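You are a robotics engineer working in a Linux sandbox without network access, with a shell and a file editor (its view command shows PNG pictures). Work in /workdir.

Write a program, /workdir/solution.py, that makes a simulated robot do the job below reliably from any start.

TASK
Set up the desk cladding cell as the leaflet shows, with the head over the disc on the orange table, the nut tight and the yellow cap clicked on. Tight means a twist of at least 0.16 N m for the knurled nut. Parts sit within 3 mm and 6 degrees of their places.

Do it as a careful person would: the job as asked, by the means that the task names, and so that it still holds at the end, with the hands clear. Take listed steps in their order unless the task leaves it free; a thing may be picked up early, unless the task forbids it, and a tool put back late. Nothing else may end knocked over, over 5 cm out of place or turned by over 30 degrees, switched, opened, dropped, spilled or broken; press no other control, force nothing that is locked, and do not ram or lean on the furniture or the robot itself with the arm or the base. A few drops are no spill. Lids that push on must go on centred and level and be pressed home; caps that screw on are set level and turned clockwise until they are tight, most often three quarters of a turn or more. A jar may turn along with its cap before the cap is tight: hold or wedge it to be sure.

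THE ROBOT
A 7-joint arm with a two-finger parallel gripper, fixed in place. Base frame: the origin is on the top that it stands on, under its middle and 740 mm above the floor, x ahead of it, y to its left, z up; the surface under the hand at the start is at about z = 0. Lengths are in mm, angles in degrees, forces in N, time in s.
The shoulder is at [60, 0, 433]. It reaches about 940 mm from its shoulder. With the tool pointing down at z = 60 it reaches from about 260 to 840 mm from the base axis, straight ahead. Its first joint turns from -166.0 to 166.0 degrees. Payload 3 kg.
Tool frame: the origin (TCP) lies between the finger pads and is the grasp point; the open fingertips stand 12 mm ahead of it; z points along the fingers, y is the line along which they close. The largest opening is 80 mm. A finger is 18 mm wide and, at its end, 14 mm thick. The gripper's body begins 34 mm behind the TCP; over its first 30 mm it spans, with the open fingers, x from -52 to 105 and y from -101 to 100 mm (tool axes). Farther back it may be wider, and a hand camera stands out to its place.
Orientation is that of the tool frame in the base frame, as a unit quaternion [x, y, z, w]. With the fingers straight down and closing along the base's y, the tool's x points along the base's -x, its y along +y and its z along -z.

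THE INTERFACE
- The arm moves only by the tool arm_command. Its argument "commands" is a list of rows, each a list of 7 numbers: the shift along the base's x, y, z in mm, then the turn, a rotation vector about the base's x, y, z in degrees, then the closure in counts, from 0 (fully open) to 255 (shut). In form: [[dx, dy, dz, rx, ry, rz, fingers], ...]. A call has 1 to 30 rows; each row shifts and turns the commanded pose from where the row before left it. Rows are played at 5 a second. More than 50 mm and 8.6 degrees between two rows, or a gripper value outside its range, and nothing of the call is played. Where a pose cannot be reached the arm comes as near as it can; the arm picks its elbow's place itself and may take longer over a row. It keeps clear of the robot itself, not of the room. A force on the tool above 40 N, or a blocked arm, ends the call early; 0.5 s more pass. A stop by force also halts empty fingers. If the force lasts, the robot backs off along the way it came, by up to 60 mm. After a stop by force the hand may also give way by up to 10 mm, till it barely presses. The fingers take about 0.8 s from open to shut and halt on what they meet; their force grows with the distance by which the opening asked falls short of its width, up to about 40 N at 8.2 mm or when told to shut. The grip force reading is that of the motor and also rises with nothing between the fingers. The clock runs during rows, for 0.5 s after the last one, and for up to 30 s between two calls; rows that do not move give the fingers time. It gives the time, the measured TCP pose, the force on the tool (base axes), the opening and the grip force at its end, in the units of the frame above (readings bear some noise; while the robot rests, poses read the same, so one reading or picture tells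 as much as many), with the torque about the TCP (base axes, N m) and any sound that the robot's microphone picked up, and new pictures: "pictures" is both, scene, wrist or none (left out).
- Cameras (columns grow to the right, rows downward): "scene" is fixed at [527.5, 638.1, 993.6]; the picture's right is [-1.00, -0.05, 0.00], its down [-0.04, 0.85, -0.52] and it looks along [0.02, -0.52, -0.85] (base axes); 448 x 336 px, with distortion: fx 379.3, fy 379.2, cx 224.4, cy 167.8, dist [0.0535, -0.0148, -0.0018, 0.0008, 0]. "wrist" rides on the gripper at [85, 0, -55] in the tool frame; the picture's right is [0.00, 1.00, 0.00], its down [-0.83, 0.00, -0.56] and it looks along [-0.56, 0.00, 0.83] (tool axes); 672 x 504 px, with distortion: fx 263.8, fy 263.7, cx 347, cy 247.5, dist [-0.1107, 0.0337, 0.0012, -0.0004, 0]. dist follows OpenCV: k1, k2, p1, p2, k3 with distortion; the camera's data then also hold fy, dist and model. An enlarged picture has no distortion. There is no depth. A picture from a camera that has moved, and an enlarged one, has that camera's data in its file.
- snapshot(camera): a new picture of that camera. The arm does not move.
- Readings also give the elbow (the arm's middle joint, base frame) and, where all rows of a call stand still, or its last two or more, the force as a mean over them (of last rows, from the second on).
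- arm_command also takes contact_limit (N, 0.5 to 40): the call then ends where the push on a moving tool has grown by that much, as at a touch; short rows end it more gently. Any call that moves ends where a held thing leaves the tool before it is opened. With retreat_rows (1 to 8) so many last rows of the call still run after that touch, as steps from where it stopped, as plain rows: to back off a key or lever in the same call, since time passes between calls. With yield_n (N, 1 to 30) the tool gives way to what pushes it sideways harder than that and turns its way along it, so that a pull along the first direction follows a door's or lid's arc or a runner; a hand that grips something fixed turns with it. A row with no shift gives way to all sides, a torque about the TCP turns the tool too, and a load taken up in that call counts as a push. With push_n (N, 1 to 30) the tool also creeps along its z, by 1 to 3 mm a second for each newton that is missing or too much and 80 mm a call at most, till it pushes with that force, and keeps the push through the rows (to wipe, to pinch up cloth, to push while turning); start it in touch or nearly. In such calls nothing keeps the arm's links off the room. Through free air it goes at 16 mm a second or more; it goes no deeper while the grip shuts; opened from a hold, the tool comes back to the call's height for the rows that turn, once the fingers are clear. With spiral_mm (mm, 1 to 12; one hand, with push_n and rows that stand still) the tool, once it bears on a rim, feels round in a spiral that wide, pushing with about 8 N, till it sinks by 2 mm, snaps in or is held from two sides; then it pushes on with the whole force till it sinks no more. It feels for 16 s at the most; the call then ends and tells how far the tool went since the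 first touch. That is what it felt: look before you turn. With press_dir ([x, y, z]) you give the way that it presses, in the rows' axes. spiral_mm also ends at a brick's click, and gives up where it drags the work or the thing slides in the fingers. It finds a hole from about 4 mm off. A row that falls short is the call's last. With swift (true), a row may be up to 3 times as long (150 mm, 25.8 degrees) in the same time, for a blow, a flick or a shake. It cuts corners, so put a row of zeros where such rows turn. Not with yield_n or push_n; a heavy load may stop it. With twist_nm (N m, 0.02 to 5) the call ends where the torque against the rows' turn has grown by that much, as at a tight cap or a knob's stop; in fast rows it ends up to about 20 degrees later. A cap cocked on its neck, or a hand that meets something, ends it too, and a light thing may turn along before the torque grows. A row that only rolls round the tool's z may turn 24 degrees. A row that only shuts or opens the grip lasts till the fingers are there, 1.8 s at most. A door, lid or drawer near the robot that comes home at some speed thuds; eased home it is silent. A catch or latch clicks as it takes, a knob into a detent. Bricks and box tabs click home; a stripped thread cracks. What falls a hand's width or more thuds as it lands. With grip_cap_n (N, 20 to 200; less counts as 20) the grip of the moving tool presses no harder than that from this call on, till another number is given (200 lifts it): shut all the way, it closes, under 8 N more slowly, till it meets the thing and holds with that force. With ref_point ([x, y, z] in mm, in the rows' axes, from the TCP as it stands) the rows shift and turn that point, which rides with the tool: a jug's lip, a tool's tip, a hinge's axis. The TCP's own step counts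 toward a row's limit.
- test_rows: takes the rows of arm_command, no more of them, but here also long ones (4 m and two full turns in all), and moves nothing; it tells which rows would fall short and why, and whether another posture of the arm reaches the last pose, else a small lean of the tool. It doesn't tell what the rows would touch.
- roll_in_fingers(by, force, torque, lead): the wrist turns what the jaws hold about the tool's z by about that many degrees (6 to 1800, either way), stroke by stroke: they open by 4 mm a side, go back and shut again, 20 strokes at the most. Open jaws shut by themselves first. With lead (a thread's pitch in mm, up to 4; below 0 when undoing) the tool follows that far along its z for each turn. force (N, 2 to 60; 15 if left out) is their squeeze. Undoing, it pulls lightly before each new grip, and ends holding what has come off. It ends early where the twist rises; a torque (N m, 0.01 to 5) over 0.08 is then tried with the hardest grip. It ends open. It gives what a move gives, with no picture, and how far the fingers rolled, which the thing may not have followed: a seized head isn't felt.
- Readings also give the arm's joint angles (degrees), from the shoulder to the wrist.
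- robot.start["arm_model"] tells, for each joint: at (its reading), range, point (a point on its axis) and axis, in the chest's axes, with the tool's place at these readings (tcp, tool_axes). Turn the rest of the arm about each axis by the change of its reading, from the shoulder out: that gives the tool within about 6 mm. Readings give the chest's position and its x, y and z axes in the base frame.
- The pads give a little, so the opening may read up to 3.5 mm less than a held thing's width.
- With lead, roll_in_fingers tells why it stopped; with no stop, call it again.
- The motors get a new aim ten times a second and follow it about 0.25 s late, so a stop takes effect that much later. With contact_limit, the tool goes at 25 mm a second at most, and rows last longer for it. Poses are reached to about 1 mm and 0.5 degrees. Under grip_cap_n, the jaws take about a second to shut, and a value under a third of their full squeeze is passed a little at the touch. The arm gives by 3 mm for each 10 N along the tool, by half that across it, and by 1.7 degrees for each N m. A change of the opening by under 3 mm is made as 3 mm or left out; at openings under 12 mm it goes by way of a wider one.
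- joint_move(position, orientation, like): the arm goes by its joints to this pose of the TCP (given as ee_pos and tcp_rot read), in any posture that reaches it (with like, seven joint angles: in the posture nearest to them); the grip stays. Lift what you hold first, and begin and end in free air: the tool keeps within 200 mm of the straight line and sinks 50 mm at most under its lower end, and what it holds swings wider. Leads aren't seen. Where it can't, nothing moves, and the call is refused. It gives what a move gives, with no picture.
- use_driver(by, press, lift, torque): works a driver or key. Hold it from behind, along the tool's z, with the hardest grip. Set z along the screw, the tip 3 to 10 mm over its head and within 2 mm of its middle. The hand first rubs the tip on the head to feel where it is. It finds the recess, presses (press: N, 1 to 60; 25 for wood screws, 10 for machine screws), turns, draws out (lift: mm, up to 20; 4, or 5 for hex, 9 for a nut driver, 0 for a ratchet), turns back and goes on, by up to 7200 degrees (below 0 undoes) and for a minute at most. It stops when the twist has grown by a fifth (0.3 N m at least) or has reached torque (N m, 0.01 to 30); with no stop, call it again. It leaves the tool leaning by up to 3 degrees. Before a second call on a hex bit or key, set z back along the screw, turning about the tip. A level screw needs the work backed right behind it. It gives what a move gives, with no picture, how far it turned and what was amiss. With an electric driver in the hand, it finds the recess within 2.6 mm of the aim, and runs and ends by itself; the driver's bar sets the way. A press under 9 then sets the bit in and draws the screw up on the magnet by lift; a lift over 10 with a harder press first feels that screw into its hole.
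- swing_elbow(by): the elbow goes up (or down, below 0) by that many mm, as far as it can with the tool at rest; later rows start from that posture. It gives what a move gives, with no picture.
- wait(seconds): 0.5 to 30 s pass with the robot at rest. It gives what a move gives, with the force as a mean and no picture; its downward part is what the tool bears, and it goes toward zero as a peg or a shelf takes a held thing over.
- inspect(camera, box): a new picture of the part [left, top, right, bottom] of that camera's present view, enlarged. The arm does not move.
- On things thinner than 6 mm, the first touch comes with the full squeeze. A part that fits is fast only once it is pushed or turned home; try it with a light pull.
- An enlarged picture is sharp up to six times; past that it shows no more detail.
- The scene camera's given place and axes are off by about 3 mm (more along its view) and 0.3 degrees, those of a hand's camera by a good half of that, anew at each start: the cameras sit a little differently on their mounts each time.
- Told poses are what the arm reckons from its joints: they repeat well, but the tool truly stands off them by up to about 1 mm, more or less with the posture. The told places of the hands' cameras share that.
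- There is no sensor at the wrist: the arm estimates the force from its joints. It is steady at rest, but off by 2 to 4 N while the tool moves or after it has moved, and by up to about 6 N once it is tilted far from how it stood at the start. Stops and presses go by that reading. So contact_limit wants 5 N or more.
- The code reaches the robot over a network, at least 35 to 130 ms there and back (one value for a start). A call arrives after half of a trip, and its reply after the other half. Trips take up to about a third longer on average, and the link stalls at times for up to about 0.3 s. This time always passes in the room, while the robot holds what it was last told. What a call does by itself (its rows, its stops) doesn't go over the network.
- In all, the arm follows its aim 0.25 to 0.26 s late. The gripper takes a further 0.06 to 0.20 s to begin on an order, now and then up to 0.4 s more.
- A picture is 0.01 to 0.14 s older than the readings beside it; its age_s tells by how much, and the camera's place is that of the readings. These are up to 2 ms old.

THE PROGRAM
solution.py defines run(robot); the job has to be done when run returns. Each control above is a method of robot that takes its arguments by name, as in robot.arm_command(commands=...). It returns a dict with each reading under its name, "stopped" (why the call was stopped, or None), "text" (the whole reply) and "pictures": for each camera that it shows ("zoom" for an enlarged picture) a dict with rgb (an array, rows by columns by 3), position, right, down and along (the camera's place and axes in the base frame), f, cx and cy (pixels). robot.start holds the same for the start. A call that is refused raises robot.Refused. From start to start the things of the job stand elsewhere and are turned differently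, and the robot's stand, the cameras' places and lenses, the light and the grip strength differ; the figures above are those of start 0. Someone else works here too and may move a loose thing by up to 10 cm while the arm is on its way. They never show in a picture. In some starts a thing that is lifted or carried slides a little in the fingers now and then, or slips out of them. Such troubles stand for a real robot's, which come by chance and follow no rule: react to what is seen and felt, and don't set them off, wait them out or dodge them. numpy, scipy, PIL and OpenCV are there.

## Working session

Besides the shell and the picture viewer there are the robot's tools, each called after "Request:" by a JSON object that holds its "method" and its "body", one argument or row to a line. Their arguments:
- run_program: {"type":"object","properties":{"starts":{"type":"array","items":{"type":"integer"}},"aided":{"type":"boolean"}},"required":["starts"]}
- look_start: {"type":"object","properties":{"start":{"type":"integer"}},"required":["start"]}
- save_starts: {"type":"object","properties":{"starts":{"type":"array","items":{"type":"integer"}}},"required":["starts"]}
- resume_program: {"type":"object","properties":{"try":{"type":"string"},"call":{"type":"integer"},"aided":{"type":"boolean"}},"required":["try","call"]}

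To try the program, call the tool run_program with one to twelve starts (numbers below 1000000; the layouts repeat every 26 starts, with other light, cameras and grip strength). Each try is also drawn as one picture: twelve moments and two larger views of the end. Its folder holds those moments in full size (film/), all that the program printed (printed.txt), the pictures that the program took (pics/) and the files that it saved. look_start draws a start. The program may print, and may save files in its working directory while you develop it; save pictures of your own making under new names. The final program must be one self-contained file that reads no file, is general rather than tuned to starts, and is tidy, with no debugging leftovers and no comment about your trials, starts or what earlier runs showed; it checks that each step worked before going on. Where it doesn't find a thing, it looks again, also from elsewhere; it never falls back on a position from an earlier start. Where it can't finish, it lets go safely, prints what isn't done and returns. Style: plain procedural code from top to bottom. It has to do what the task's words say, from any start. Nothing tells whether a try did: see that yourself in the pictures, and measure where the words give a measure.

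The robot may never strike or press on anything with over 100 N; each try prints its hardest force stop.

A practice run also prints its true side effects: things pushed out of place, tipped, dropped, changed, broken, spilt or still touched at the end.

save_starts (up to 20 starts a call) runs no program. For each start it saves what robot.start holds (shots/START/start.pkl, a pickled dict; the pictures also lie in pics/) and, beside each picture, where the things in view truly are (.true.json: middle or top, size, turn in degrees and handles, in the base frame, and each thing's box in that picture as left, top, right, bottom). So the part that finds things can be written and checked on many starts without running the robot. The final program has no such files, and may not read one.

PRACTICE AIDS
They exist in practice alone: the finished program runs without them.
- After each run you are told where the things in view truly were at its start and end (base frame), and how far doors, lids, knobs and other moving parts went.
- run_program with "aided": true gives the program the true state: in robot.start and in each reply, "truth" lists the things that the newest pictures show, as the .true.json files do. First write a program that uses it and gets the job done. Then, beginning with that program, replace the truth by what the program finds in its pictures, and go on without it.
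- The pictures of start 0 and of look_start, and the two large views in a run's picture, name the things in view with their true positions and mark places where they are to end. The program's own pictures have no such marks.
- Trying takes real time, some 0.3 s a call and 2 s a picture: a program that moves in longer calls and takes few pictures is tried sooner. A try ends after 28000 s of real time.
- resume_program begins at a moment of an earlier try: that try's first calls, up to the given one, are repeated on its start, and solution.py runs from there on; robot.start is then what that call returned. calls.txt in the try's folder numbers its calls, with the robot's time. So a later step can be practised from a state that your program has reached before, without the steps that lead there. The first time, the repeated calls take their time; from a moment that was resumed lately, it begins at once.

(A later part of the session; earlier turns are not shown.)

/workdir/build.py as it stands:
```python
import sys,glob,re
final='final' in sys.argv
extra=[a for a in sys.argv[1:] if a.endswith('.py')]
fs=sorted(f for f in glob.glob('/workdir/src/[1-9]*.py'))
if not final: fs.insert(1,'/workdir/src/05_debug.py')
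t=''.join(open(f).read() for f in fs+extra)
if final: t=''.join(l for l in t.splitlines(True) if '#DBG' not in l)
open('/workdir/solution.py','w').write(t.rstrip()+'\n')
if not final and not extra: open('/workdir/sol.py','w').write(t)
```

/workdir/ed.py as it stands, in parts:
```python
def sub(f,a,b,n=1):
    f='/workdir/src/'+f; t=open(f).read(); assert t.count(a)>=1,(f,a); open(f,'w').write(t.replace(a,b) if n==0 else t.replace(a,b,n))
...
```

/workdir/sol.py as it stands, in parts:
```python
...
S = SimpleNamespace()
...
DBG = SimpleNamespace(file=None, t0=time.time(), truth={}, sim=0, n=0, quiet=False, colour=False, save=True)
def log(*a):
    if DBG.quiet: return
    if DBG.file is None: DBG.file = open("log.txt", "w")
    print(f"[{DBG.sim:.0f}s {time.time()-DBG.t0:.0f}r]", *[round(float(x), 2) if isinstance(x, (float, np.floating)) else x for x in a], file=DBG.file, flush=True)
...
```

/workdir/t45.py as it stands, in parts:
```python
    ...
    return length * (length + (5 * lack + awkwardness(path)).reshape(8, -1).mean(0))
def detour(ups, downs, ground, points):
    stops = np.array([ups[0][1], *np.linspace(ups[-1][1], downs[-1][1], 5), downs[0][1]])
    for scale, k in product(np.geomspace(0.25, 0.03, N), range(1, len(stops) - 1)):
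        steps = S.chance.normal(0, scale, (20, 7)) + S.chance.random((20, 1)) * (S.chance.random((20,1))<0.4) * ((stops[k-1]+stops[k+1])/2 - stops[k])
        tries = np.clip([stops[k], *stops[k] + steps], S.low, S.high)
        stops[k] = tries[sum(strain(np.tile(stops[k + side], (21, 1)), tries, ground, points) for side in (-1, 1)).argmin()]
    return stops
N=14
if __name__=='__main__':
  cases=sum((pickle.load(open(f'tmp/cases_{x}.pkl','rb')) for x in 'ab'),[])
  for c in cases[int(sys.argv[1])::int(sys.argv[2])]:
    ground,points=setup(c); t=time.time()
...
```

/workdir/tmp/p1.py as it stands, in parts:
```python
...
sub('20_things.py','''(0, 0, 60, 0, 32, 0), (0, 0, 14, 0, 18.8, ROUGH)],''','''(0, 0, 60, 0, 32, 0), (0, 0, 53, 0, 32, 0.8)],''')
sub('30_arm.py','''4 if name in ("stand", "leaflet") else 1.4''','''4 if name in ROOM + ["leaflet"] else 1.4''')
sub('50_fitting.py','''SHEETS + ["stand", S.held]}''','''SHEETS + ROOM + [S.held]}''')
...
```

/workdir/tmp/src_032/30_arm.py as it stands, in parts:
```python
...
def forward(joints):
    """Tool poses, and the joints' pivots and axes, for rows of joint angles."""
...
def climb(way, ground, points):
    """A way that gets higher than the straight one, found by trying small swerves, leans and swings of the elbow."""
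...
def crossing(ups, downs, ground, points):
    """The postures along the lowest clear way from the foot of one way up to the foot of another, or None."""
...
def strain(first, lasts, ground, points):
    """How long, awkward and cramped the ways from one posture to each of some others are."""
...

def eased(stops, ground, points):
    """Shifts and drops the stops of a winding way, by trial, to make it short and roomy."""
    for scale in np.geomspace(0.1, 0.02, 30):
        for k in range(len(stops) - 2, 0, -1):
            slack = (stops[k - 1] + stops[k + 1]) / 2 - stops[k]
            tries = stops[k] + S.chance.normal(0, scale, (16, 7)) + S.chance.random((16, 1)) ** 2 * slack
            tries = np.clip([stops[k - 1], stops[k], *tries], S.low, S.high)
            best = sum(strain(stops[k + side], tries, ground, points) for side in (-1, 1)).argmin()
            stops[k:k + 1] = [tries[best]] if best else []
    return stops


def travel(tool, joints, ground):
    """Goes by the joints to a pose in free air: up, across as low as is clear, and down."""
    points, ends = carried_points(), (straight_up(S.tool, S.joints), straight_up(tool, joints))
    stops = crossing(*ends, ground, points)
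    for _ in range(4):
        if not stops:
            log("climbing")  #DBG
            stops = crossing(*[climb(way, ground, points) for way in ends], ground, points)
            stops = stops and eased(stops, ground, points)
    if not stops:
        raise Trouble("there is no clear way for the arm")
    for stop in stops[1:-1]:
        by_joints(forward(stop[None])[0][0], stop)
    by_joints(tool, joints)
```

```bash
cd /workdir && cat src/60_planning.py src/40_pictures.py fake.py
```

```text
# ---------------------------------------------------------------- choosing grasps

@lru_cache(None)
def grasps(name):
    """The tool poses in a part's frame that hold it, each with the jaws' width and a cost."""
    found, points = [], skin(SHAPES[name], 4)
    for lean in range(-170, 181, 10):
        R = turn(Y, lean) @ DOWN
        pads = [(pose([x, y, z], turn(Z, spin) @ R), width, cost) for x, y, z, spin, width, cost in GRIPS[name]]
        stand_off = np.sign(R[2, 2]) * (9 * np.abs(R[2]).sum() + 0.4)
        pads += [(pose([x, stand_off, 26], turn(X, 90) @ R), 52, 1 + x / 70) for x in EDGE_GRIPS.get(name, ())]
        found += [(tool, width, cost) for pad, width, cost in pads for tool in [pad @ pose(-PAD * Z)]
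                  if distance(HAND, unapply(tool, points)).min() > 4]
    return [np.array(column) for column in zip(*found)]


def variants(name, T):
    """The poses of a part that look the same as this one."""
    spins = np.array([0] if name == "arm" else range(0, 360, 15) if name in ROUND else [0, 180])
    if name in ROUND and abs(T[2, 2]) < 0.98:
        spins = np.degrees(np.arctan2(T[2, 1], T[2, 0])) + np.array([0, 180])
    poses = [T @ pose(rotation=turn(Z, spin)) for spin in spins]
    return np.array(poses + [upended(name, other) for other in poses if name in REVERSIBLE and T[2, 2] < 0.3])


def alike(name, T, near):
    """The variant of a part's pose that is turned most like another pose."""
    if name in ROUND:
        return pose(T[:3, 3], swing(near[:3, 2], T[:3, 2]) @ near[:3, :3])
    return min(variants(name, T), key=lambda other: np.linalg.norm(rotation_between(other, near)))


def seat_pose(seat):
    return S.things[seat.host] @ seat.at if seat.host else seat.at


def stances(name, seat, putting):
    """The poses that a part may have in the fingers at a seat, and which of them are tipped.

    A sheet may be taken, and a little less racked, askew. A part may be put on the desk by an edge, to tip onto its face.
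    """
    stands, tipped = variants(name, seat_pose(seat)), []
    if name in SHEETS and seat.host != "plate" and stands[0, 2, 2] > 0.85:
        pivot, tilts = (Z * 0, (0, -4, 4)) if seat.host else (Z * (SHAPES[name][0][4] - 9), range(-25, 26, 5))
        stands = np.concatenate([stands @ about(pivot, [0, 0, 0, tilt, 0, 0]) for tilt in tilts])
    elif putting and not seat.host and name in LOOSE:
        for T, axis in product(stands, (X, -X, Y, -Y)):
            tilted = [T @ about(middle(SHAPES[name]), [0, 0, 0, *tilt * axis]) for tilt in (45, 25, 14)]
            lowest = [outline(name, on_edge)[:, 2].min() for on_edge in tilted]
            tipped += [lifted(tilted[k], -lowest[k]) for k in (1, 2) if lowest[k - 1] < lowest[k]][:1]
    return np.array([*stands, *tipped]), np.arange(len(stands) + len(tipped)) >= len(stands)


def options_at(name, seat, ground, choice=None, putting=True):
    """For each grasp, the best way to stand at a seat with it: its cost, the part's pose, a drop, and joint angles."""
    holds, widths, hold_costs = choice or grasps(name)
    stands, tipped = stances(name, seat, putting)
    tools = stands[:, None] @ holds
    cost, drop, joints = np.full(tools.shape[:2], np.inf), np.zeros(tools.shape[:2]), np.zeros(tools.shape[:2] + (7,))
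    askew = np.abs(tools[..., 2, 1])
    usable = (tools[..., 2, 2] < (-0.995 if seat is SEATS["nut"] else -0.42)) & ((askew < 0.15) | (name in SHEETS))
    usable &= (hold_costs < ROUGH) | (seat.host is None)
    usable &= (widths > 10) | (tools[..., 2, 3] > outline(name, stands[0])[:, 2].max() - 32) | (name != "guard")
    for width in set(widths):
        chosen = usable & (widths == width)
        jaws = np.concatenate([skin(fingers(width + room), 3) for room in (1, JAW_ROOM)])
        tight, wide = (np.minimum(headroom(heights, tools[chosen], jaws), headroom(heights, tools[chosen], skin(HAND, 7)) - 3)
                       for heights in (ground.tight, ground.wide))
        drop[chosen] = np.maximum(0, 1.4 - tight)
        cost[chosen] = np.where(drop[chosen] > seat.drop, np.inf, drop[chosen] / 10 + 1.2 * (wide < tight - 3) * (wide < 1))
    lean = np.arccos(np.clip(-tools[..., 2, 2], -1, 1))
    cost += lean + 2 * lean ** 2 + 12 * askew * (name in SHEETS) + ROUGH * tipped[:, None]
    chosen = np.isfinite(cost)
    if chosen.any():
        joints[chosen], effort = postures(tools[chosen], ground, seat.depth + 50 if seat.host else 70)
        cost[chosen] += effort
    best = cost.argmin(0), np.arange(len(holds))
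    return SimpleNamespace(seat=seat, cost=cost[best], to_leave=cost[~tipped].min(0), stand=stands[best[0]], drop=drop[best],
                           joints=joints[best])


def free_spot(ground):
    """A place on the desk with room round it, at an easy distance from the robot."""
    spots = apply(S.things["cell"], np.stack(np.meshgrid(range(-240, 121, 10), range(130, 561, 10), 0), -1).reshape(-1, 3))
    room = 2 * cv2.distanceTransform((ground.bare < 1).astype(np.uint8), cv2.DIST_L2, 5)[map_index(spots)]
    reach = np.linalg.norm(spots[:, :2] - S.shoulder[:2], axis=1)
    return spots[np.argmax(np.minimum(room, 125) - 0.35 * np.maximum(np.abs(reach - 520) - 50, 0))]


def stopovers(name, ground):
    """Seats at which a part can be put down, to be taken anew."""
    slots = [seat for seat in IN_RACK * (name in SHEETS) + ON_END_IN_RACK * (name == "guard")
             if ground.tight[map_index(seat_pose(seat)[:3, 3])] < 40]
    spot = free_spot(ground)
    rests = [ON_CONE, TIP_UP] if name == "nozzle" else [rest for rest in RESTS.get(name, []) if rest != ON_HEAD]
    turns = [turn(Z, yaw) @ turn(rest, 1) for rest in rests
             for yaw in range(0, 1 if name in ROUND and rest == UPRIGHT else 360, 45)]
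    return slots + [IN_TUBE] * (name == "nozzle") + [Seat(None, resting(name, rotation, spot), 0, 0) for rotation in turns]


def overhung(name, without):
    """Whether another loose part lies on this one."""
    above = height_map([other for other in S.things if other not in LOOSE or other in (name, *without, *S.seated)])
    points = apply(S.things[name], skin(SHAPES[name], 3))
    return (above.bare[map_index(points)] > points[:, 2].max() + 2).any()


def plan(name, seat, doubts=0, without=()):
    """The first move of the cheapest way to bring a part to a seat, or None. Doubts are extra costs of its grasps."""
    ground, here = height_map((name, *without)), S.things[name]
    holds, widths, hold_costs = choice = [column.copy() for column in grasps(name)]
    if S.held:
        holds[S.grasp] = np.linalg.inv(S.in_hand)
    elif name not in S.seated and overhung(name, without):
        return None
    source = Seat(None, here, S.seated[name].depth if name in S.seated else 20, 0)
    stops = [options_at(name, place, ground, choice, place is seat) for place in (source, seat)]
    stops[0].to_leave = np.where(np.arange(len(holds)) == S.grasp, 0, np.inf) if S.held else stops[0].cost + doubts
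    stops[1].cost += doubts
    if (stops[0].to_leave + stops[1].cost + hold_costs).min() > REGRASP:
        stops += [options_at(name, place, ground, choice) for place in stopovers(name, ground)]
    moves = np.array([[first.to_leave + last.cost for last in stops] for first in stops]) + hold_costs + REGRASP
    rest_of_way = np.where(np.arange(len(stops)) == 1, 0, np.inf)
    for _ in stops:
        rest_of_way[2:] = (moves.min(2) + rest_of_way).min(1)[2:]
    total = moves[0] + rest_of_way[:, None]
    if not np.isfinite(total.min()):
        return None
    to, k = np.unravel_index(total.argmin(), total.shape)
    ends = [SimpleNamespace(seat=stop.seat, stance=np.linalg.inv(seat_pose(stop.seat)) @ stop.stand[k], drop=stop.drop[k],
                            joints=stop.joints[k]) for stop in (stops[0], stops[to])]
    log("plan", name, "to", ends[1].seat.host, "final" if to == 1 else "stopover", "cost", total.min() - REGRASP, stops[0].to_leave[k], stops[to].cost[k], "grip", apply(holds[k], PAD * Z), "leans", [round(angle(-Z, (seat_pose(e.seat) @ e.stance @ holds[k])[:3, 2])) for e in ends], "askew", [round(90 - angle(-Z, (seat_pose(e.seat) @ e.stance @ holds[k])[:3, 1])) for e in ends], "drop", ends[1].drop)  #DBG
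    return SimpleNamespace(name=name, grasp=k, hold=holds[k], width=widths[k], source=ends[0], target=ends[1])


def corridors(points, ground):
    """The headings and lengths by which a part can slide over the desk, each with the room that it gains."""
    low, tall = (2 * cv2.distanceTransform((ground.bare < height).astype(np.uint8), cv2.DIST_L2, 5) for height in (1, 45))
    room, lengths = np.minimum(low, 30) + np.minimum(tall, 130) / 2, np.arange(0, 101, 5)
    for heading in range(0, 360, 5):
        moved = points + lengths[:, None, None] * (turn(Z, heading) @ X)
        rubbing = (moved[..., 2] + 3 < ground.bare[map_index(moved)]).sum(1)
        merit = room[map_index(moved)].mean(1) - np.abs(np.linalg.norm(moved[:, 0, :2] - S.shoulder[:2], axis=1) - 520) / 15
        for k in 8, 14, 20:
            if rubbing[:k + 1].max() <= rubbing[0] + 2 and merit[k] > merit[0] + 3:
                yield heading, lengths[k], merit[k] - merit[0]


def strokes_to_try(points, ground):
    """Ways to push a part, the simplest first: the heading, the length, four turns of the tool, its opening and its height."""
    height = np.ptp(points[:, 2])
    plain = product(corridors(points, ground), range(0, 360, 90), [0], range(-25, 26, 5), (-0.1, 0.1), (0, 78),
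                    [min(3.5, 0.35 * height)])
    strokes = np.array([(*way, *rest) for way, *rest in plain]).reshape(-1, 9)
    varied = strokes + S.chance.normal(size=strokes.shape) * [0, 0, 0, 0, 7, 10, 12, 0, 0]
    varied[:, 8] += S.chance.random(len(varied)) ** 2 * 0.6 * height
    strokes = np.concatenate([strokes, varied])
    costs = np.abs(strokes[:, 4:]) @ [1 / 3, 1 / 5, 1 / 3, 1 / 40, 1] - strokes[:, 2]
    return np.delete(strokes[costs.argsort()], 2, 1)


def plan_push(name):
    """A stroke of the fingers that pushes a part into the open: its two ends, joint angles and an opening; or None."""
    ground, crowded, hand = height_map([name]), height_map(), skin(HAND, 9)
    points, centre = apply(S.things[name], skin(SHAPES[name], 5)), apply(S.things[name], middle(SHAPES[name]))
    foot, top = max(points[:, 2].min(), 0), points[:, 2].max()
    for margin, stroke in product(("tight", "bare"), strokes_to_try(points, ground)):
        heading, length, spin, skew, lean, askew, opening, tip = stroke
        way, R = turn(Z, heading) @ X, turn(Z, heading + spin + skew) @ turn(Y, lean) @ turn(X, askew) @ DOWN
        jaws = skin(fingers(opening), 4)
        finger = jaws[(jaws[:, 1] * R[2, 1] <= 0) | (opening == 0)] @ R.T
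        low = finger[finger[:, 2] - finger[:, 2].min() < top - foot - tip]
        front = low[low @ way > (low @ way).max() - 3].mean(0)
        rear = centre + way * (((points - centre) @ way).min() - 3)
        tools = np.tile(pose([*(rear - front)[:2], foot + tip - finger[:, 2].min()], R), (25, 1, 1))
        tools[:, :3, 3] += np.linspace(-4, length + 2, 25)[:, None] * way
        checks = (crowded, tools[:1], hand), (crowded, tools[:1], jaws), (ground, tools, jaws), (ground, tools, hand)
        if all(headroom(getattr(heights, margin), *what).min() > 0.6 * min(tip, 3.3) for heights, *what in checks):
            joints, effort = postures(tools[[0, -1]], ground, 70)
            if effort.max() < 6 and np.abs(joints[0] - joints[1]).max() < 1:
                log("push", name, tools[0, :3, 3], tools[-1, :3, 3], margin, stroke, effort)  #DBG
                return tools[0], tools[-1], joints[0], opening


def hemmed_in_later(name):
    """Whether the parts that go on before this one would leave no way to take it."""
    if name not in S.things or np.linalg.norm(unapply(S.things["cell"], S.things[name][:3, 3])[:2]) > 240:
        return False
    now = dict(S.things)
    for other in LOOSE[:LOOSE.index(name)]:
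        S.things[other] = seat_pose(SEATS[other])
    ground = height_map([other for other in LOOSE[LOOSE.index(name):]])
    S.things = now
    return np.isinf(options_at(name, Seat(None, now[name], 20, 0), ground, putting=False).cost).all()
# ---------------------------------------------------------------- pictures

def make_view(picture, camera=None):
    """A picture with its camera's pose T, corrected as far as that camera is known, and with what may hide things in it."""
    T = pose(picture["position"], Rotation.from_matrix(
        np.stack([picture["right"], picture["down"], picture["along"]], 1)).as_matrix())
    rgb = np.asarray(picture["rgb"])
    view = SimpleNamespace(T=T, f=picture["f"], centre=np.array([picture["cx"], picture["cy"]]), lens=picture.get("dist"),
                           rgb=rgb, soft=cv2.GaussianBlur(rgb.astype(np.float32) + 20, (0, 0), 0.8),
                           in_front={}, mask=None, slack=0)
    view.level = np.percentile(view.soft.mean(2), 75)
    if camera == "wrist":
        view.tool, view.joints = pose(S.tool[:3, 3], T[:3, :3] @ S.mount[:3, :3].T), S.joints
        view.T = view.tool @ S.mount @ nudge(S.mount_error)
        view.in_front = {"hand": (PALM + fingers(S.opening), view.tool)}
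    if camera == "scene":
        view.tool, view.T, view.slack = S.tool, S.cameras["scene"].T, 0.3
        view.in_front = {"hand": (HAND + fingers(S.opening), S.tool), **arm_solids()}
    if S.held:
        view.in_front[S.held] = SHAPES[S.held], view.tool @ S.in_hand
    dbg_view(view)  #DBG
    return view


def project(view, points):
    local = unapply(view.T, points)
    flat = local[..., :2] / np.maximum(local[..., 2:], 1e-3)
    if view.lens is not None:
        k1, k2, p1, p2 = view.lens[:4]
        x, y = flat[..., 0], flat[..., 1]
        r2 = np.minimum(x * x + y * y, 6)
        gain = 1 + k1 * r2 + k2 * r2 * r2
        flat = np.stack([x * gain + 2 * p1 * x * y + p2 * (r2 + 2 * x * x),
                         y * gain + p1 * (r2 + 2 * y * y) + 2 * p2 * x * y], -1)
    return view.centre + view.f * flat


def in_picture(view, pixels, border=3):
    return ((pixels > border) & (pixels < np.array(view.rgb.shape[1::-1]) - 1 - border)).all(-1)


def sample(image, pixels):
    """An image's values at any array of pixel places."""
    flat = pixels.reshape(-1, 2).astype(np.float32)
    grid = np.concatenate([flat, np.zeros((-len(flat) % 2048, 2), np.float32)]).reshape(-1, 2048, 2)
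    values = cv2.remap(image, grid, None, cv2.INTER_LINEAR, borderMode=cv2.BORDER_REPLICATE)
    return values.reshape(grid.size // 2, -1)[:len(flat)].reshape(pixels.shape[:-1] + (-1,))


def enlarged(camera, frame):
    return make_view(S.robot.inspect(camera=camera, box=np.round(frame).astype(int).tolist())["pictures"]["zoom"], camera)


def close_up(points, margin=0, camera="wrist"):
    """A new view, enlarged round some points."""
    S.cameras["wrist"].T = S.tool @ S.mount
    whole = S.cameras[camera]
    size = np.array(whole.rgb.shape[1::-1])
    pixels = np.clip(project(whole, points), 0, size)
    spare = margin * whole.f / np.linalg.norm(np.mean(points, 0) - whole.T[:3, 3])
    half = size / 2 * np.clip(((np.ptp(pixels, axis=0) + 2 * spare + 8) / size).max(), 1 / 6, 0.98)
    centre = np.clip((pixels.min(0) + pixels.max(0)) / 2, half, size - half)
    return enlarged(camera, np.concatenate([centre - half, centre + half]))


def look_down(spot, height, ground, face=None):
    """Takes the hand's camera over a spot, or as near as the arm gets; or to one side, to see a face that points so."""
    tools, costs = [], []
    inward = unit((S.shoulder - spot) * [1, 1, 0])
    for back, side in product((-160, -80, 0, 80, 160, 240, 320), [0] if face is None else (-150, 0, 150)):
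        shift = back * inward + side * np.cross(Z, inward)
        eye = np.array([*spot[:2], height]) + shift
        for yaw in range(0, 360, 45):
            R = swing(-Z, unit(spot - eye)) @ turn(Z, yaw) @ turn(Y, 16) @ DOWN
            tools.append(pose(eye - R @ S.mount[:3, 3], R))
            costs.append(np.linalg.norm(shift) / 60 + (0 if face is None else max(0, 140 - abs(shift @ face)) / 15))
    joints, effort = postures(np.array(tools), ground)
    cost = costs + effort + 0.3 * np.abs(joints - S.joints).max(1)
    cost[headroom(ground.roomy, np.array(tools), carried_points()) < 25] = np.inf
    if not np.isfinite(cost.min()):
        raise Trouble("the camera can't be taken there")
    travel(tools[cost.argmin()], joints[cost.argmin()], ground)


def overview():
    """A view, enlarged twice, of what lies ahead of the fingers."""
    width, height = S.cameras["wrist"].rgb.shape[1::-1]
    return enlarged("wrist", [width / 4, height / 14, 3 * width / 4, height / 14 + height / 2])


def begin(robot):
    S.robot, S.held, S.closure, S.mount_error = robot, None, 0, np.zeros(6)
    S.things, S.seated, S.heard = {"stand": pose()}, {}, ""
    S.chance = np.random.default_rng(0)
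    learn_arm(robot.start)
    note(robot.start)
    S.aim = S.tool
    S.cameras = {name: make_view(picture) for name, picture in robot.start["pictures"].items()}
    S.mount = np.linalg.inv(S.tool) @ S.cameras["wrist"].T


from off import *
import sol
class Refused(Exception): pass
class Fake:
    Refused=Refused
    def __init__(s,start): s.start=start; s.q=np.radians(start['joint angles']); s.T=pose(start['ee_pos'],Rotation.from_quat(start['tcp_rot']).as_matrix()); s.op=80; s.t=0; s.worst=(99,)
    def reply(s,**k): return dict(ee_pos=s.T[:3,3].round(2).tolist(),tcp_rot=Rotation.from_matrix(s.T[:3,:3]).as_quat().tolist(),force=[0,0,0],opening=s.op,grip_force=0,time=s.t,text='',stopped=k.pop('stopped',None),**{'joint angles':np.degrees(s.q).tolist()},**k)
    def arm_command(s,commands,**k):
        for r in commands:
            T=about(s.T[:3,3],np.array(r[:6]))@s.T
            lo,hi=S.low,S.high; S.low,S.high=lo-.05,hi+.05
            q,ok=inverse(T[None],s.q[None]); S.low,S.high=lo,hi
            if not ok[0]: print('   short row at',s.T[:3,3],np.degrees(s.q).round()); break
            s.T,s.q=T,q[0]; s.op=max(80.2*(1-r[6]/255),s.width if r[6]==255 else 0)
            if r[:6]==[0,0,-1,0,0,0]: return s.reply(heard='snap')
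        return s.reply()
    def joint_move(s,position,orientation,like):
        T=pose(position,Rotation.from_quat(orientation).as_matrix()); q,ok=inverse(T[None],np.radians(like)[None])
        if not ok[0]: raise Refused('no')
        s.T,s.q=T,q[0]; return s.reply()
    def roll_in_fingers(s,**k): s.op=41; return s.reply(stopped='torque asked for')
sol.dbg_reply=lambda r:0
sol.close_up=sol.register=sol.look_at_seat=sol.dbg_final=lambda *a:0; sol.measure_held=sol.measure_host=sol.measure_part=lambda *a:0
_take,_push=sol.take,sol.push
def take(m): S.robot.width=m.width; _take(m)
def push(n):
    T=S.things[n]; p=plan_push(n); S.robot.width=0; _push(n); S.things[n]=pose((p[1][:3,3]-p[0][:3,3])*.9)@T
sol.take,sol.push=take,push
def survey():
    S.things=pickle.load(open(f'tmp/things{S.n}.pkl','rb'))
    S.things['wall']=S.cell=S.things['cell']
    for k,s in zip(['guard']+PANELS,IN_RACK): S.seated[k]=s
sol.survey=survey
def la(n): raise Trouble('missing '+n)
sol.look_again=la
if __name__=='__main__':
  for n in map(int,sys.argv[1:]):
    print('== start',n); S.n=n; t=time.time()
    run(Fake(pickle.load(open(f'shots/{n}/start.pkl','rb')))); print('time',round(time.time()-t))
```

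```bash
cd /workdir && cat ed.py && python3 build.py && time python3 t61.py 12 123 2>&1 | tail -20
```

```text
def sub(f,a,b,n=1):
    f='/workdir/src/'+f; t=open(f).read(); assert t.count(a)>=1,(f,a); open(f,'w').write(t.replace(a,b) if n==0 else t.replace(a,b,n))
def cut(f,a,b,new):
    f='/workdir/src/'+f; t=open(f).read(); i=t.index(a); j=t.index(b,i) if b else len(t); open(f,'w').write(t[:i]+new+t[j:])
123 19 2.2 [ -10.  -47.   51.  170.   45.   54. -180.] 39.0
123 calib there is no clear way for the arm
123 calib there is no clear way for the arm
real	0m8.922s
user	0m12.744s
sys	0m0.163s
```

```bash
cd /workdir && cat src/50_fitting.py
```

```text
# ---------------------------------------------------------------- fitting solids to pictures

def outline(name, T):
    return apply(T, skin(SHAPES[name], 12))


def in_sight(view, name, points):
    """Which points lie in the picture with no other known thing in front of them."""
    eye = view.T[:3, 3]
    pixels = project(view, points)
    keep = in_picture(view, pixels)
    if view.mask is not None and keep.any():
        keep &= sample(view.mask, pixels)[:, 0] > 0.5
    ignored = SHEETS + ROOM + [S.held] + (FIXED if name in FIXED else ["cell"])
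    others = {other: (SHAPES[other], T) for other, T in S.things.items() if other not in ignored}
    for other, (shape, T) in {**others, **view.in_front}.items():
        if other != name and keep.any():
            ray, offset = unit(points - eye), apply(T, middle(shape)) - eye
            near = keep & (np.linalg.norm(np.cross(ray, offset), axis=1) < radius(shape) + 1)
            keep[near] = ~hidden(shape, unapply(T, points[near]), unapply(T, eye))
    return keep


def edges_in_view(view, name, T):
    """The edges of a thing that a view should show. Of a sheet only the outline counts."""
    shape, eye = SHAPES[name], unapply(T, view.T[:3, 3])
    points, directions = edges(shape, eye, np.clip(radius(shape) / 25, 1, 4))
    keep = in_sight(view, name, apply(T, points))
    if name in SHEETS:
        outward = points - middle(shape)
        on_face = np.abs(outward) > skin(shape, 6).max(0) - middle(shape) - 0.01
        keep &= (on_face & (outward * (eye - points) > 0)).sum(1) < 2
    return points[keep], directions[keep]


def copies(name, views):
    """Copies of the views to fit a thing to. A sheet is also told from the bright rails behind it by hue alone."""
    return [SimpleNamespace(**{**vars(view), "soft": soft, "first": view.T}) for view in views
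            for soft in ([view.soft / view.soft.sum(2, keepdims=True)] if name in SHEETS else []) + [view.soft]]


def edge_offsets(view, points, directions, reach):
    """For each edge point: the way across the edge, how far that way the picture's edge lies, and its clearness."""
    across = unit(np.cross(points - view.T[:3, 3], directions))
    pitch = max(np.median(unapply(view.T, points)[:, 2]) / view.f, reach / 25, 0.12)
    reach = max(reach, 1.5 * pitch)
    steps = pitch * np.arange(-int(reach / pitch) - 2, int(reach / pitch) + 3)
    here = project(view, points)
    sideways, along = project(view, points + across) - here, project(view, points + directions * 1.5 * pitch) - here
    profile = sum(sample(view.soft, (here + k * along)[:, None] + steps[:, None] * sideways[:, None]) for k in (-1, 0, 1))
    slope = np.linalg.norm(profile[:, 2:] - profile[:, :-2], axis=2) / profile.mean((1, 2))[:, None]
    before, peak, after, steps = slope[:, :-2], slope[:, 1:-1], slope[:, 2:], steps[2:-2]
    score = (peak >= before) * (peak > after) * (peak > 0.045) * np.minimum(peak, 0.4) * np.exp(-3 * (steps / reach) ** 2)
    best = np.arange(len(points)), score.argmax(1)
    between = 0.5 * (before - after)[best] / (before - 2 * peak + after - 1e-6)[best]
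    offset = steps[best[1]] + pitch * np.clip(between, -0.5, 0.5)
    return across, offset, (score[best] > 0) * np.minimum(peak[best] / 0.12, 1) / (1 + (2.5 * offset / reach) ** 2) ** 2


def levers(points, across, centre):
    """How the edges move across themselves with a shift and with a turn, in degrees, about a centre."""
    return np.concatenate([across, np.radians(np.cross(points - centre, across))], 1)


def fit(name, guess, views, doubt, reach=4, axes=np.eye(3), slack=0.15, mount_doubt=0.001):
    """The pose T that best explains the views, with the share and the surplus length of edges that they confirm.

    doubt tells how far the guess may be off in shifts along, and turns about, the given axes. Each view's
    camera may be off by the slack, and all of them alike by mount_doubt; that error is given too.
    """
    views, frame = copies(name, views), np.kron(np.eye(2), axes)
    camera_doubt = np.kron([max(slack, view.slack) for view in views] + [mount_doubt], [1, 1, 1, 0.1, 0.1, 0.1])
    prior = block_diag(np.diag(camera_doubt ** -2.0), frame @ np.diag(np.asarray(doubt, float) ** -2) @ frame.T)
    centre, steps, T = apply(guess, middle(SHAPES[name])), np.zeros((len(views) + 2, 6)), guess
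    for k, reach in enumerate(np.geomspace(reach, 0.7, 9 if reach < 7 else 15)):
        if k % 3 == 0:
            outlines = [edges_in_view(view, name, T) for view in views]
        normal, pull, shown = prior.copy(), -prior @ steps.ravel(), []
        for i, (view, (points, directions)) in enumerate(zip(views, outlines)):
            if len(points) > 20:
                world = apply(T, points)
                across, offset, weight = edge_offsets(view, world, directions @ T[:3, :3].T, reach)
                shown.append(np.sqrt(weight))
                J = np.zeros((len(points), len(steps), 6))
                J[:, i] = J[:, -2] = -levers(unapply(view.T, world), across @ view.T[:3, :3], 0)
                J[:, -1] = levers(world, across, centre + steps[-1, :3])
                J, weight = J.reshape(len(points), -1), 2 * weight / max(reach, 1)
                normal, pull = normal + J.T @ (J * weight[:, None]), pull + J.T @ (weight * offset)
        steps += np.linalg.solve(normal, pull).reshape(-1, 6)
        T = about(centre, steps[-1]) @ guess
        for view, step in zip(views, steps):
            view.T = view.first @ nudge(step + steps[-2])
    newest = shown[-1].mean() if shown else 0
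    shown = np.concatenate(shown + [np.zeros(5)])
    return SimpleNamespace(T=T, share=shown.mean(), newest=newest, surplus=(shown - 0.45).sum(), mount_error=steps[-2])


def scan(name, T, views, frame, spans, count=3):
    """The poses near T whose edges match the views best. Spans list shifts along, and turns about, a frame's axes."""
    steps = np.array(list(product(*map(np.atleast_1d, spans))), float)
    turns, score = turn(steps[:, 3:], 1).astype(np.float32), np.zeros(len(steps))
    for view in copies(name, views):
        points, directions = edges_in_view(view, name, T)
        some = slice(None, None, 1 + len(points) // 200)
        points, directions = apply(T, points[some]), directions[some] @ T[:3, :3].T
        across = 0.9 * unit(np.cross(points - view.T[:3, 3], directions))
        view.T = np.linalg.inv(frame) @ view.T
        for first in range(0, len(steps) * (len(points) > 20), 2000):
            batch = slice(first, first + 2000)
            a, b = (sample(view.soft, project(view, unapply(frame, points + side) @ turns[batch].transpose(0, 2, 1)
                                              + steps[batch, None, :3])) for side in (across, -across))
            score[batch] += np.minimum(np.linalg.norm(a - b, axis=2) / (a + b).sum(2), 0.06).mean(1)
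    found, leverage = [], np.repeat([1, np.radians(radius(SHAPES[name]))], 3)
    for _ in range(count):
        best = steps[score.argmax()]
        found.append(frame @ nudge(best) @ np.linalg.inv(frame) @ T)
        score[np.linalg.norm((steps - best) * leverage, axis=1) < 3] = -1
    return found


def tint(values):
    """Redness and blueness of logarithmic colours."""
    return values[..., 0] - values[..., 1], values[..., 2] - values[..., 1]


def has_colour(name, values):
    """Which of some logarithmic colours are a thing's."""
    measures = *tint(values), values.mean(-1)
    return np.all([(low <= value) & (value <= high) for value, (low, high) in zip(measures, COLOURS[name])], 0)


def colour_fits(name, T, views):
    """Whether the views show the part's colour where it would stand."""
    shape, colours = SHAPES[name], []
    surface = skin(shape, 4)[np.abs(distance(shape, skin(shape, 4))) < 0.2]
    for view in views:
        points = apply(T, surface[~hidden(shape, surface, unapply(T, view.T[:3, 3]))])
        points = points[in_sight(view, name, points)]
        if len(points):
            colours.append(np.log(sample(view.soft, project(view, points)) / view.level))
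    return bool(colours) and has_colour(name, np.median(np.concatenate(colours), 0))


def register(views, name, doubt):
    """Corrects the pose of views from the scene's camera by a thing whose own pose is known."""
    place, span, results = S.things[name], np.arange(-3 * doubt, 3.1 * doubt, 0.75), []
    for seen in [place] + scan(name, place, views, views[0].T, [span, span, 0, 0, 0, 0]):
        T = place @ np.linalg.inv(seen) @ views[0].T
        shifted = [SimpleNamespace(**{**vars(view), "T": T, "slack": 0}) for view in views]
        result = fit(name, place, shifted, [0.01] * 6, 2, slack=0.01, mount_doubt=doubt)
        T = T @ nudge(result.mount_error)
        shift = np.linalg.norm((unapply(T, place[:3, 3]) - unapply(views[0].T, place[:3, 3]))[:2])
        results.append((result.share - 0.03 * shift / doubt, T))
    merit, T = max(results, key=lambda result: result[0])
    log("register", name, merit, unapply(T, S.things[name][:3, 3]) - unapply(views[0].T, S.things[name][:3, 3]), [round(float(r[0]), 2) for r in results])  #DBG
    if merit > 0.38:
        for view in views:
            view.T = T


# ---------------------------------------------------------------- searching

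def resting(name, rotation, spot=(0, 0)):
    """The pose of a part that lies on the desk, turned so, with its middle over a spot."""
    centre = rotation @ middle(SHAPES[name])
    return pose([spot[0] - centre[0], spot[1] - centre[1], -(skin(SHAPES[name], 2) @ rotation[2]).min()], rotation)


def upended(name, T):
    return T @ about(middle(SHAPES[name]), [0, 0, 0, 0, 180, 0])


def uncovered(view, without):
    """The view, with a mask of the pixels in which no known thing stands."""
    mask = np.pad(np.ones(np.subtract(view.rgb.shape[:2], 8), np.float32), 4)
    solids = {name: (SHAPES[name], T) for name, T in S.things.items() if name not in without}
    for shape, T in {**solids, **view.in_front}.values():
        for piece in shape:
            points = apply(T, skin((piece[:-1] + (False,),), 12))
            points = points[unapply(view.T, points)[:, 2] > 0.3 * np.linalg.norm(points - view.T[:3, 3], axis=1)]
            if len(points):
                cv2.fillConvexPoly(mask, cv2.convexHull(project(view, points).astype(np.int32)), 0)
    return SimpleNamespace(**{**vars(view), "mask": cv2.erode(mask, np.ones((7, 7)))})


def level_grid(spot, spread, height):
    span = np.arange(-spread, spread, 2.0)
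    return np.stack(np.broadcast_arrays(spot[0] + span, spot[1] + span[:, None], height), -1)


def peaks(scores, least, apart):
    """The indices of the local maxima of a grid of scores, the highest first."""
    tops = np.argwhere((scores > least) & (scores == cv2.dilate(scores, np.ones((apart, apart)))))
    return sorted(map(tuple, tops), key=lambda top: -scores[top])


def edge_map(views, places):
    """The edges that the views show on a level grid of places, as complex numbers."""
    total, weights = 0, 1e-6
    for view in views:
        pixels, rays = project(view, places), unit(view.T[:3, 3] - places)
        blur = 0.7 * view.f / (view.T[2, 3] - places[0, 0, 2])
        flat = np.log(sample(cv2.GaussianBlur(view.soft, (0, 0), blur), pixels))
        field = ((cv2.Scharr(flat, -1, 0, 1) - 1j * cv2.Scharr(flat, -1, 1, 0)) ** 2).sum(2) / 32 ** 2
        weight = sample(view.mask, pixels)[..., 0] * (rays @ view.T[:3, 2] < 0) * rays[..., 2] ** 10
        total, weights = total + weight * field / (np.abs(field) + 0.06 ** 2), weights + weight
    return gaussian_filter(total / weights, 0.6).astype(np.complex64)


def likely_poses(name, stance, views, spot, spread):
    """Scores and poses round a spot at which the upper edges of a thing in this stance match the views, the best first."""
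    points, directions = edges(SHAPES[name], unapply(stance, Z * 1e5), 1.5)
    points, directions = apply(stance, points), directions @ stance[:3, :3].T
    level = np.abs(directions[:, 2]) < 0.75
    height = np.percentile(points[level, 2], 55, method="nearest")
    keep = level & (np.abs(points[:, 2] - height) < 14)
    points, directions = points[keep] @ [1, 1j, 0], directions[keep] @ [1, 1j, 0]
    places = level_grid(spot, spread, height)
    spectrum = fft2(edge_map(views, places))
    standing = name in ROUND and abs(stance[2, 2]) > 0.99
    yaws = np.linspace(0, 360, 1 if standing else 24 + int(np.abs(points).max()), endpoint=False)
    scores = []
    for spin in np.exp(1j * np.radians(yaws)):
        pattern, at = np.zeros(spectrum.shape, np.complex64), np.round(points * spin / 2)
        np.add.at(pattern, (at.imag.astype(int), at.real.astype(int)), (directions * spin) ** 2 / len(points))
        scores.append(ifft2(spectrum * fft2(pattern).conj()).real)
    best, which = np.max(scores, 0), np.argmax(scores, 0)
    return [(best[top] * len(points) ** 0.3, pose(places[top] * [1, 1, 0], turn(Z, yaws[which[top]])) @ stance)
            for top in peaks(best, 0.2, 7)[:30]]


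def novelties(views, earlier, spot, spread):
    """Places at which the views show edges that earlier views from the same poses did not, the plainest first."""
    places, gain = level_grid(spot, spread, 20), 0
    for view, old in zip(views, earlier):
        view = uncovered(view, FIXED)
        now, then = (edge_map([SimpleNamespace(**{**vars(one), "mask": view.mask})], places) for one in (view, old))
        gain = np.maximum(gain, gaussian_filter(np.maximum(np.minimum(np.abs(now - then), np.abs(now)) - 0.25, 0), 6))
    DBG.gain = gain  #DBG
    log("novelties", [(places[top][:2].round(), round(float(gain[top]), 3)) for top in peaks(gain, 0.01, 25)[:6]])  #DBG
    return [places[top] for top in peaks(gain, 0.12, 25)]


def clashes(name, T):
    """Whether a part in this pose would lie well within the desk or another thing."""
    points = apply(T, skin(SHAPES[name], 8))
    return points[:, 2].min() < -4 or any((distance(SHAPES[other], unapply(place, points)) < -3).mean() > 0.2
                                          for other, place in S.things.items() if other not in (name, S.held))


def settle(name, guess, views, masked):
    """The best fit near a rough guess. It has to hold both with and without the edges of other things."""
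    lean, centre = 0.3 if abs(guess[2, 2]) > 0.99 else 5, apply(guess, middle(SHAPES[name]))

    def refined(T):
        return fit(name, T, masked, [8, 8, lean if len(views) > 1 else 0.3, lean, lean, 8], 5, slack=0.7)

    best = refined(guess)
    if best.share > 0.15 and lean > 1:
        spans = np.arange(-14, 15, 2), np.arange(-14, 15, 2), 0, 0, 0, np.arange(-12, 13, 6)
        others = [T for yaw in (0, 90, 180, 270)
                  for T in scan(name, about(centre, [0, 0, 0, 0, 0, yaw]) @ guess, masked, pose(centre), spans, 1 if yaw else 3)]
        best = max(best, *map(refined, others + [best.T]), key=lambda result: result.surplus)
    if best.share > 0.35:
        best = min(best, fit(name, best.T, views, [0.1] * 6, 2, slack=0.7), key=lambda result: result.share)
    log("   cand", name, apply(best.T, middle(SHAPES[name])), "tilt", round(angle(best.T[:3, 2], Z)), round(best.share, 2), round(best.surplus))  #DBG
    return best


def search(name, views, spot, spread):
    """Fits of a part that rests on the desk anywhere round a spot, the best first."""
    found = []
    for rest in RESTS[name] + LEANING.get(name, []):
        masked = [uncovered(view, (name, "holder" if rest == UPRIGHT else "")) for view in views]
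        guesses = (T for _, T in likely_poses(name, resting(name, turn(rest, 1)), masked, spot, spread)
                   if colour_fits(name, T, views) and not clashes(name, T))
        results = [settle(name, T, views, masked) for T in islice(guesses, 3)]
        found += [result for result in results if result.share > 0.36 and colour_fits(name, result.T, views)]
        found.sort(key=lambda result: -result.surplus)
        if found and is_plain(found[0]):
            break
    return found


def tilts(name):
    """Rotations that bring each side of a part to the top, about 20 degrees apart."""
    for polar in range(0, 91 if name in REVERSIBLE + list(MARKS) else 181, 15 if name in ROUND else 18):
        count = 1 if name in ROUND else max(1, 4 * round(4 * np.sin(np.radians(polar))))
        for azimuth in np.arange(count) * 360 / count:
            yield turn(Y, polar) @ turn(Z, azimuth)


def search_askew(name, views, spot):
    """Fits of a part that lies near a spot at any tilt and on anything. The first view is from above."""
    shape, ground, above = SHAPES[name], height_map(), [uncovered(views[0], [*FIXED, *S.seated])]
    levels = np.arange(spot[2], max(spot[2], ground.roomy[map_index(spot)]) + 20, 30)
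    stands = [pose(Z * level - rotation @ middle(shape), rotation) for rotation in tilts(name) for level in levels]
    guesses = [guess for stand in stands for guess in likely_poses(name, stand, above, spot, 40 + round(radius(shape)))[:6]]
    guesses = (T for _, T in sorted(guesses, key=lambda guess: -guess[0])
               if np.linalg.norm((apply(T, middle(shape)) - spot)[:2]) < 30 + radius(shape) / 2 and colour_fits(name, T, views[:1]))
    for guess in islice(guesses, 20):
        centre, near = apply(guess, middle(shape)), (-1.5, 0, 1.5)
        along_ray = pose(centre, swing(Z, views[0].T[:3, 3] - centre))
        (T,) = scan(name, guess, views, along_ray, [near, near, np.arange(-24, 25, 3), (-8, 0, 8), (-8, 0, 8), 0], 1)
        for reach in 5, 3:
            result = fit(name, T, views, [6, 6, 6, 12, 12, 12], reach, slack=0.4)
            T = result.T
        result.T = upended(name, T) if name in REVERSIBLE and T[2, 2] < 0 else T
        log("   cand", name, apply(T, middle(shape)), "tilt", round(angle(guess[:3, 2], Z)), round(angle(T[:3, 2], Z)), round(result.share, 2), round(result.surplus), headroom(ground.wide, T[None], skin(shape, 4))[0])  #DBG
        if headroom(ground.wide, T[None], skin(shape, 4))[0] < 4 and any(colour_fits(name, T, [view]) for view in views):
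            yield result


def search_guard(views, spot):
    """A fit of the guard in any pose near a spot. Random poses are bred to cover its colour in all the views."""
    face = np.array(list(product(range(-80, 81, 10), [0], range(-22, 23, 11))), np.float32)
    votes = [np.pad(has_colour("guard", np.log(view.soft))[1:-1, 1:-1] - np.float32(0.35), 1) for view in views]
    steps = S.chance.normal([*spot, 0, 0, 0], [30, 30, 30, 90, 90, 90], (6000, 6))
    for scale in np.geomspace(20, 0.4, 30):
        turns, score = turn(steps[:, 3:], 1).astype(np.float32), 0
        points = face @ turns.transpose(0, 2, 1) + steps[:, None, :3]
        for view, vote in zip(views, votes):
            ray = view.T[:3, 3] - steps[:, :3]
            area = (np.abs((unit(ray) * turns[:, :, 1]).sum(1)) + 0.07) / (ray ** 2).sum(1)
            score = score + area * sample(vote, project(view, points)).mean((1, 2))
        best = steps[score.argsort()[-60:]]
        steps = np.concatenate([best, S.chance.normal(np.repeat(best, 20, 0), scale)])
    result = fit("guard", nudge(best[-1]) @ pose(-middle(SHAPES["guard"])), views, [6] * 6, 6, slack=0.4)
    result = fit("guard", result.T, views, [6] * 6, 3, slack=0.4)
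    log("   cand guard", best[-1, :3], apply(result.T, middle(SHAPES["guard"])), "normal", result.T[:3, 1], round(result.share, 2), round(result.surplus))  #DBG
    result.T = upended("guard", result.T) if result.T[2, 2] < 0 else result.T
    return result


def is_plain(result):
    return result.T[2, 2] > 0.99 and result.share > 0.52 and result.surplus > 20


def find_leaflet(views):
    """Tries poses behind the holder for the one whose outline parts warm paper from what is round it."""
    shifts = np.stack(np.meshgrid(np.arange(130, 330, 6), np.arange(200, 480, 8), 0), -1).reshape(-1, 1, 3)
    foot, side = np.linspace(-200, 200, 20), np.linspace(10, 200, 8)
    best, guess = -np.inf, None
    for yaw in np.arange(-21, 22, 1.5):
        lean, score = pose(rotation=turn(Z, yaw) @ turn(Y, 27)), 0
        rims = np.array([[(0, y, inset) for y in foot] + [(0, s * (210 - inset), z) for z in side for s in (-1, 1)]
                         for inset in (4, -5)])
        points = apply(S.things["cell"], apply(lean, rims)[:, None] + shifts)
        for view in views:
            pixels = project(view, points)
            inner, outer = np.log(sample(view.soft, pixels)) @ [1, 0, -0.6]
            score = score + (np.clip(inner - outer, -0.1, 0.1) * in_picture(view, pixels).all(0)).sum(1)
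        if score.max() > best:
            best, guess = score.max(), S.things["cell"] @ pose(shifts[score.argmax(), 0]) @ lean
    return fit("leaflet", guess, views, [5, 5, 0.1, 0.1, 0.1, 1], slack=0.7).T


def patch_of(name, view, height, least_area):
    """Where the largest patch of a thing's colour lies if it is at that height, or None if it is too small."""
    coloured = has_colour(name, np.log(view.soft)) & (True if view.mask is None else view.mask > 0)
    count, _, stats, centres = cv2.connectedComponentsWithStats(coloured.astype(np.uint8))
    if count < 2:
        return None
    largest = 1 + stats[1:, cv2.CC_STAT_AREA].argmax()
    ray = view.T[:3, :3] @ [*((centres[largest] - view.centre) / view.f), 1]
    depth = (height - view.T[2, 3]) / min(ray[2], -0.1)
    log("patch", name, view.T[:3, 3] + ray * depth, stats[largest, cv2.CC_STAT_AREA] * (depth / view.f) ** 2)  #DBG
    return view.T[:3, 3] + ray * depth if stats[largest, cv2.CC_STAT_AREA] * (depth / view.f) ** 2 > least_area else None


def find_cell(view):
    spot = patch_of("cell", view, 44, 2500)
    guesses = [] if spot is None else likely_poses("cell", pose(), [uncovered(view, FIXED)], spot, 200)
    results = [fit("cell", T, [view], [9, 9, 0.3, 0.3, 0.3, 5], 6, slack=2) for _, T in guesses[:3]]
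    log("cell", spot, [(round(r.share, 2), round(r.surplus)) for r in results])  #DBG
    return max((r for r in results if r.share > 0.5), key=lambda r: r.surplus, default=None)
```

```bash
cd /workdir && cat > tmp/e1.py <<'EOF'
from ed import *
sub('30_arm.py','''def eased(stops, ground, points):''','''def detour(ups, downs, ground, points):
    """The postures along a clear way from one way up to another that swerves by a posture found by trial, or None."""
    first, last = ups[-1][1], downs[-1][1]
    tries = np.clip(S.chance.normal((first + last) / 2, 0.35, (150, 7)), S.low, S.high)
    best = tries[sum(strain(end, tries, ground, points) for end in (first, last)).argmin()]
    between = [(forward(best[None])[0][0], best)]
    there, onward = crossing(ups, between, ground, points), crossing(between, downs, ground, points)
    return there and onward and there + onward[1:]


def eased(stops, ground, points):''')
sub('30_arm.py','''    for _ in range(4):
        if not stops:
            log("climbing")  #DBG
            stops = crossing(*[climb(way, ground, points) for way in ends], ground, points)
''','''    for _ in range(5):
        if not stops:
            log("climbing")  #DBG
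            higher = [climb(way, ground, points) for way in ends]
            stops = crossing(*higher, ground, points) or detour(*higher, ground, points)
''')
EOF
PYTHONPATH=. python3 tmp/e1.py && python3 build.py && time python3 t61.py 40 123 2>&1 | tail -20; time python3 t61.py 3 $(seq 200 218) 2>&1 | tail -30
```

```text
123 19 2.2 [ -10.  -47.   51.  170.   45.   54. -180.] 39.0
123 calib there is no clear way for the arm
123 calib there is no clear way for the arm
123 calib there is no clear way for the arm
123 calib there is no clear way for the arm
123 calib there is no clear way for the arm
200 18 0.0 [ -37.   -8.    0.  149.    0.   38. -172.] 38.0
201 19 2.4 [ -13.  -51.   55.  170.   49.   57. -183.] 29.0
202 20 0.9 [ -54.  -29.    0.  169.    0.   40. -174.] 25.0
203 21 0.2 [ -47.  -22.    0.  163.    0.   38. -183.] 19.0
204 22 0.0 [  33.   15.   -0.  120.   -0.   45. -177.] 27.0
205 23 0.4 [  -7.  -24.   -0.  165.   -0.   39. -172.] 29.0
206 24 0.0 [   4.  -11.   -0.  153.   -0.   38. -176.] 37.0
207 25 0.0 [  12.    1.   -0.  138.    0.   40. -183.] 36.0
208 0 0.0 [   4.  -11.    0.  153.    0.   38. -176.] 31.0
209 1 0.1 [  45.  -20.    0.  162.   -0.   38. -180.] 24.0
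210 2 0.1 [ -59.  -19.    0.  161.    0.   38. -179.] 29.0
211 3 0.0 [ -37.   -8.    0.  150.    0.   38. -173.] 32.0
212 4 0.1 [  54.   -7.   -0.  149.    0.   38. -186.] 22.0
213 5 0.2 [  45.  -21.   -0.  163.   -0.   38. -180.] 28.0
214 6 0.1 [   8.   -5.   -0.  146.   -0.   39. -187.] 26.0
215 7 0.0 [  33.   15.   -0.  120.    0.   45. -177.] 31.0
216 8 0.0 [  11.    1.   -0.  139.   -0.   40. -184.] 33.0
217 9 0.1 [  56.  -20.    0.  162.    0.   38. -184.] 19.0
218 10 0.0 [  32.   15.   -0.  120.   -0.   46. -178.] 29.0
real	0m34.563s
user	0m46.515s
sys	0m0.291s

real	0m47.128s
user	1m5.724s
sys	0m0.559s
```

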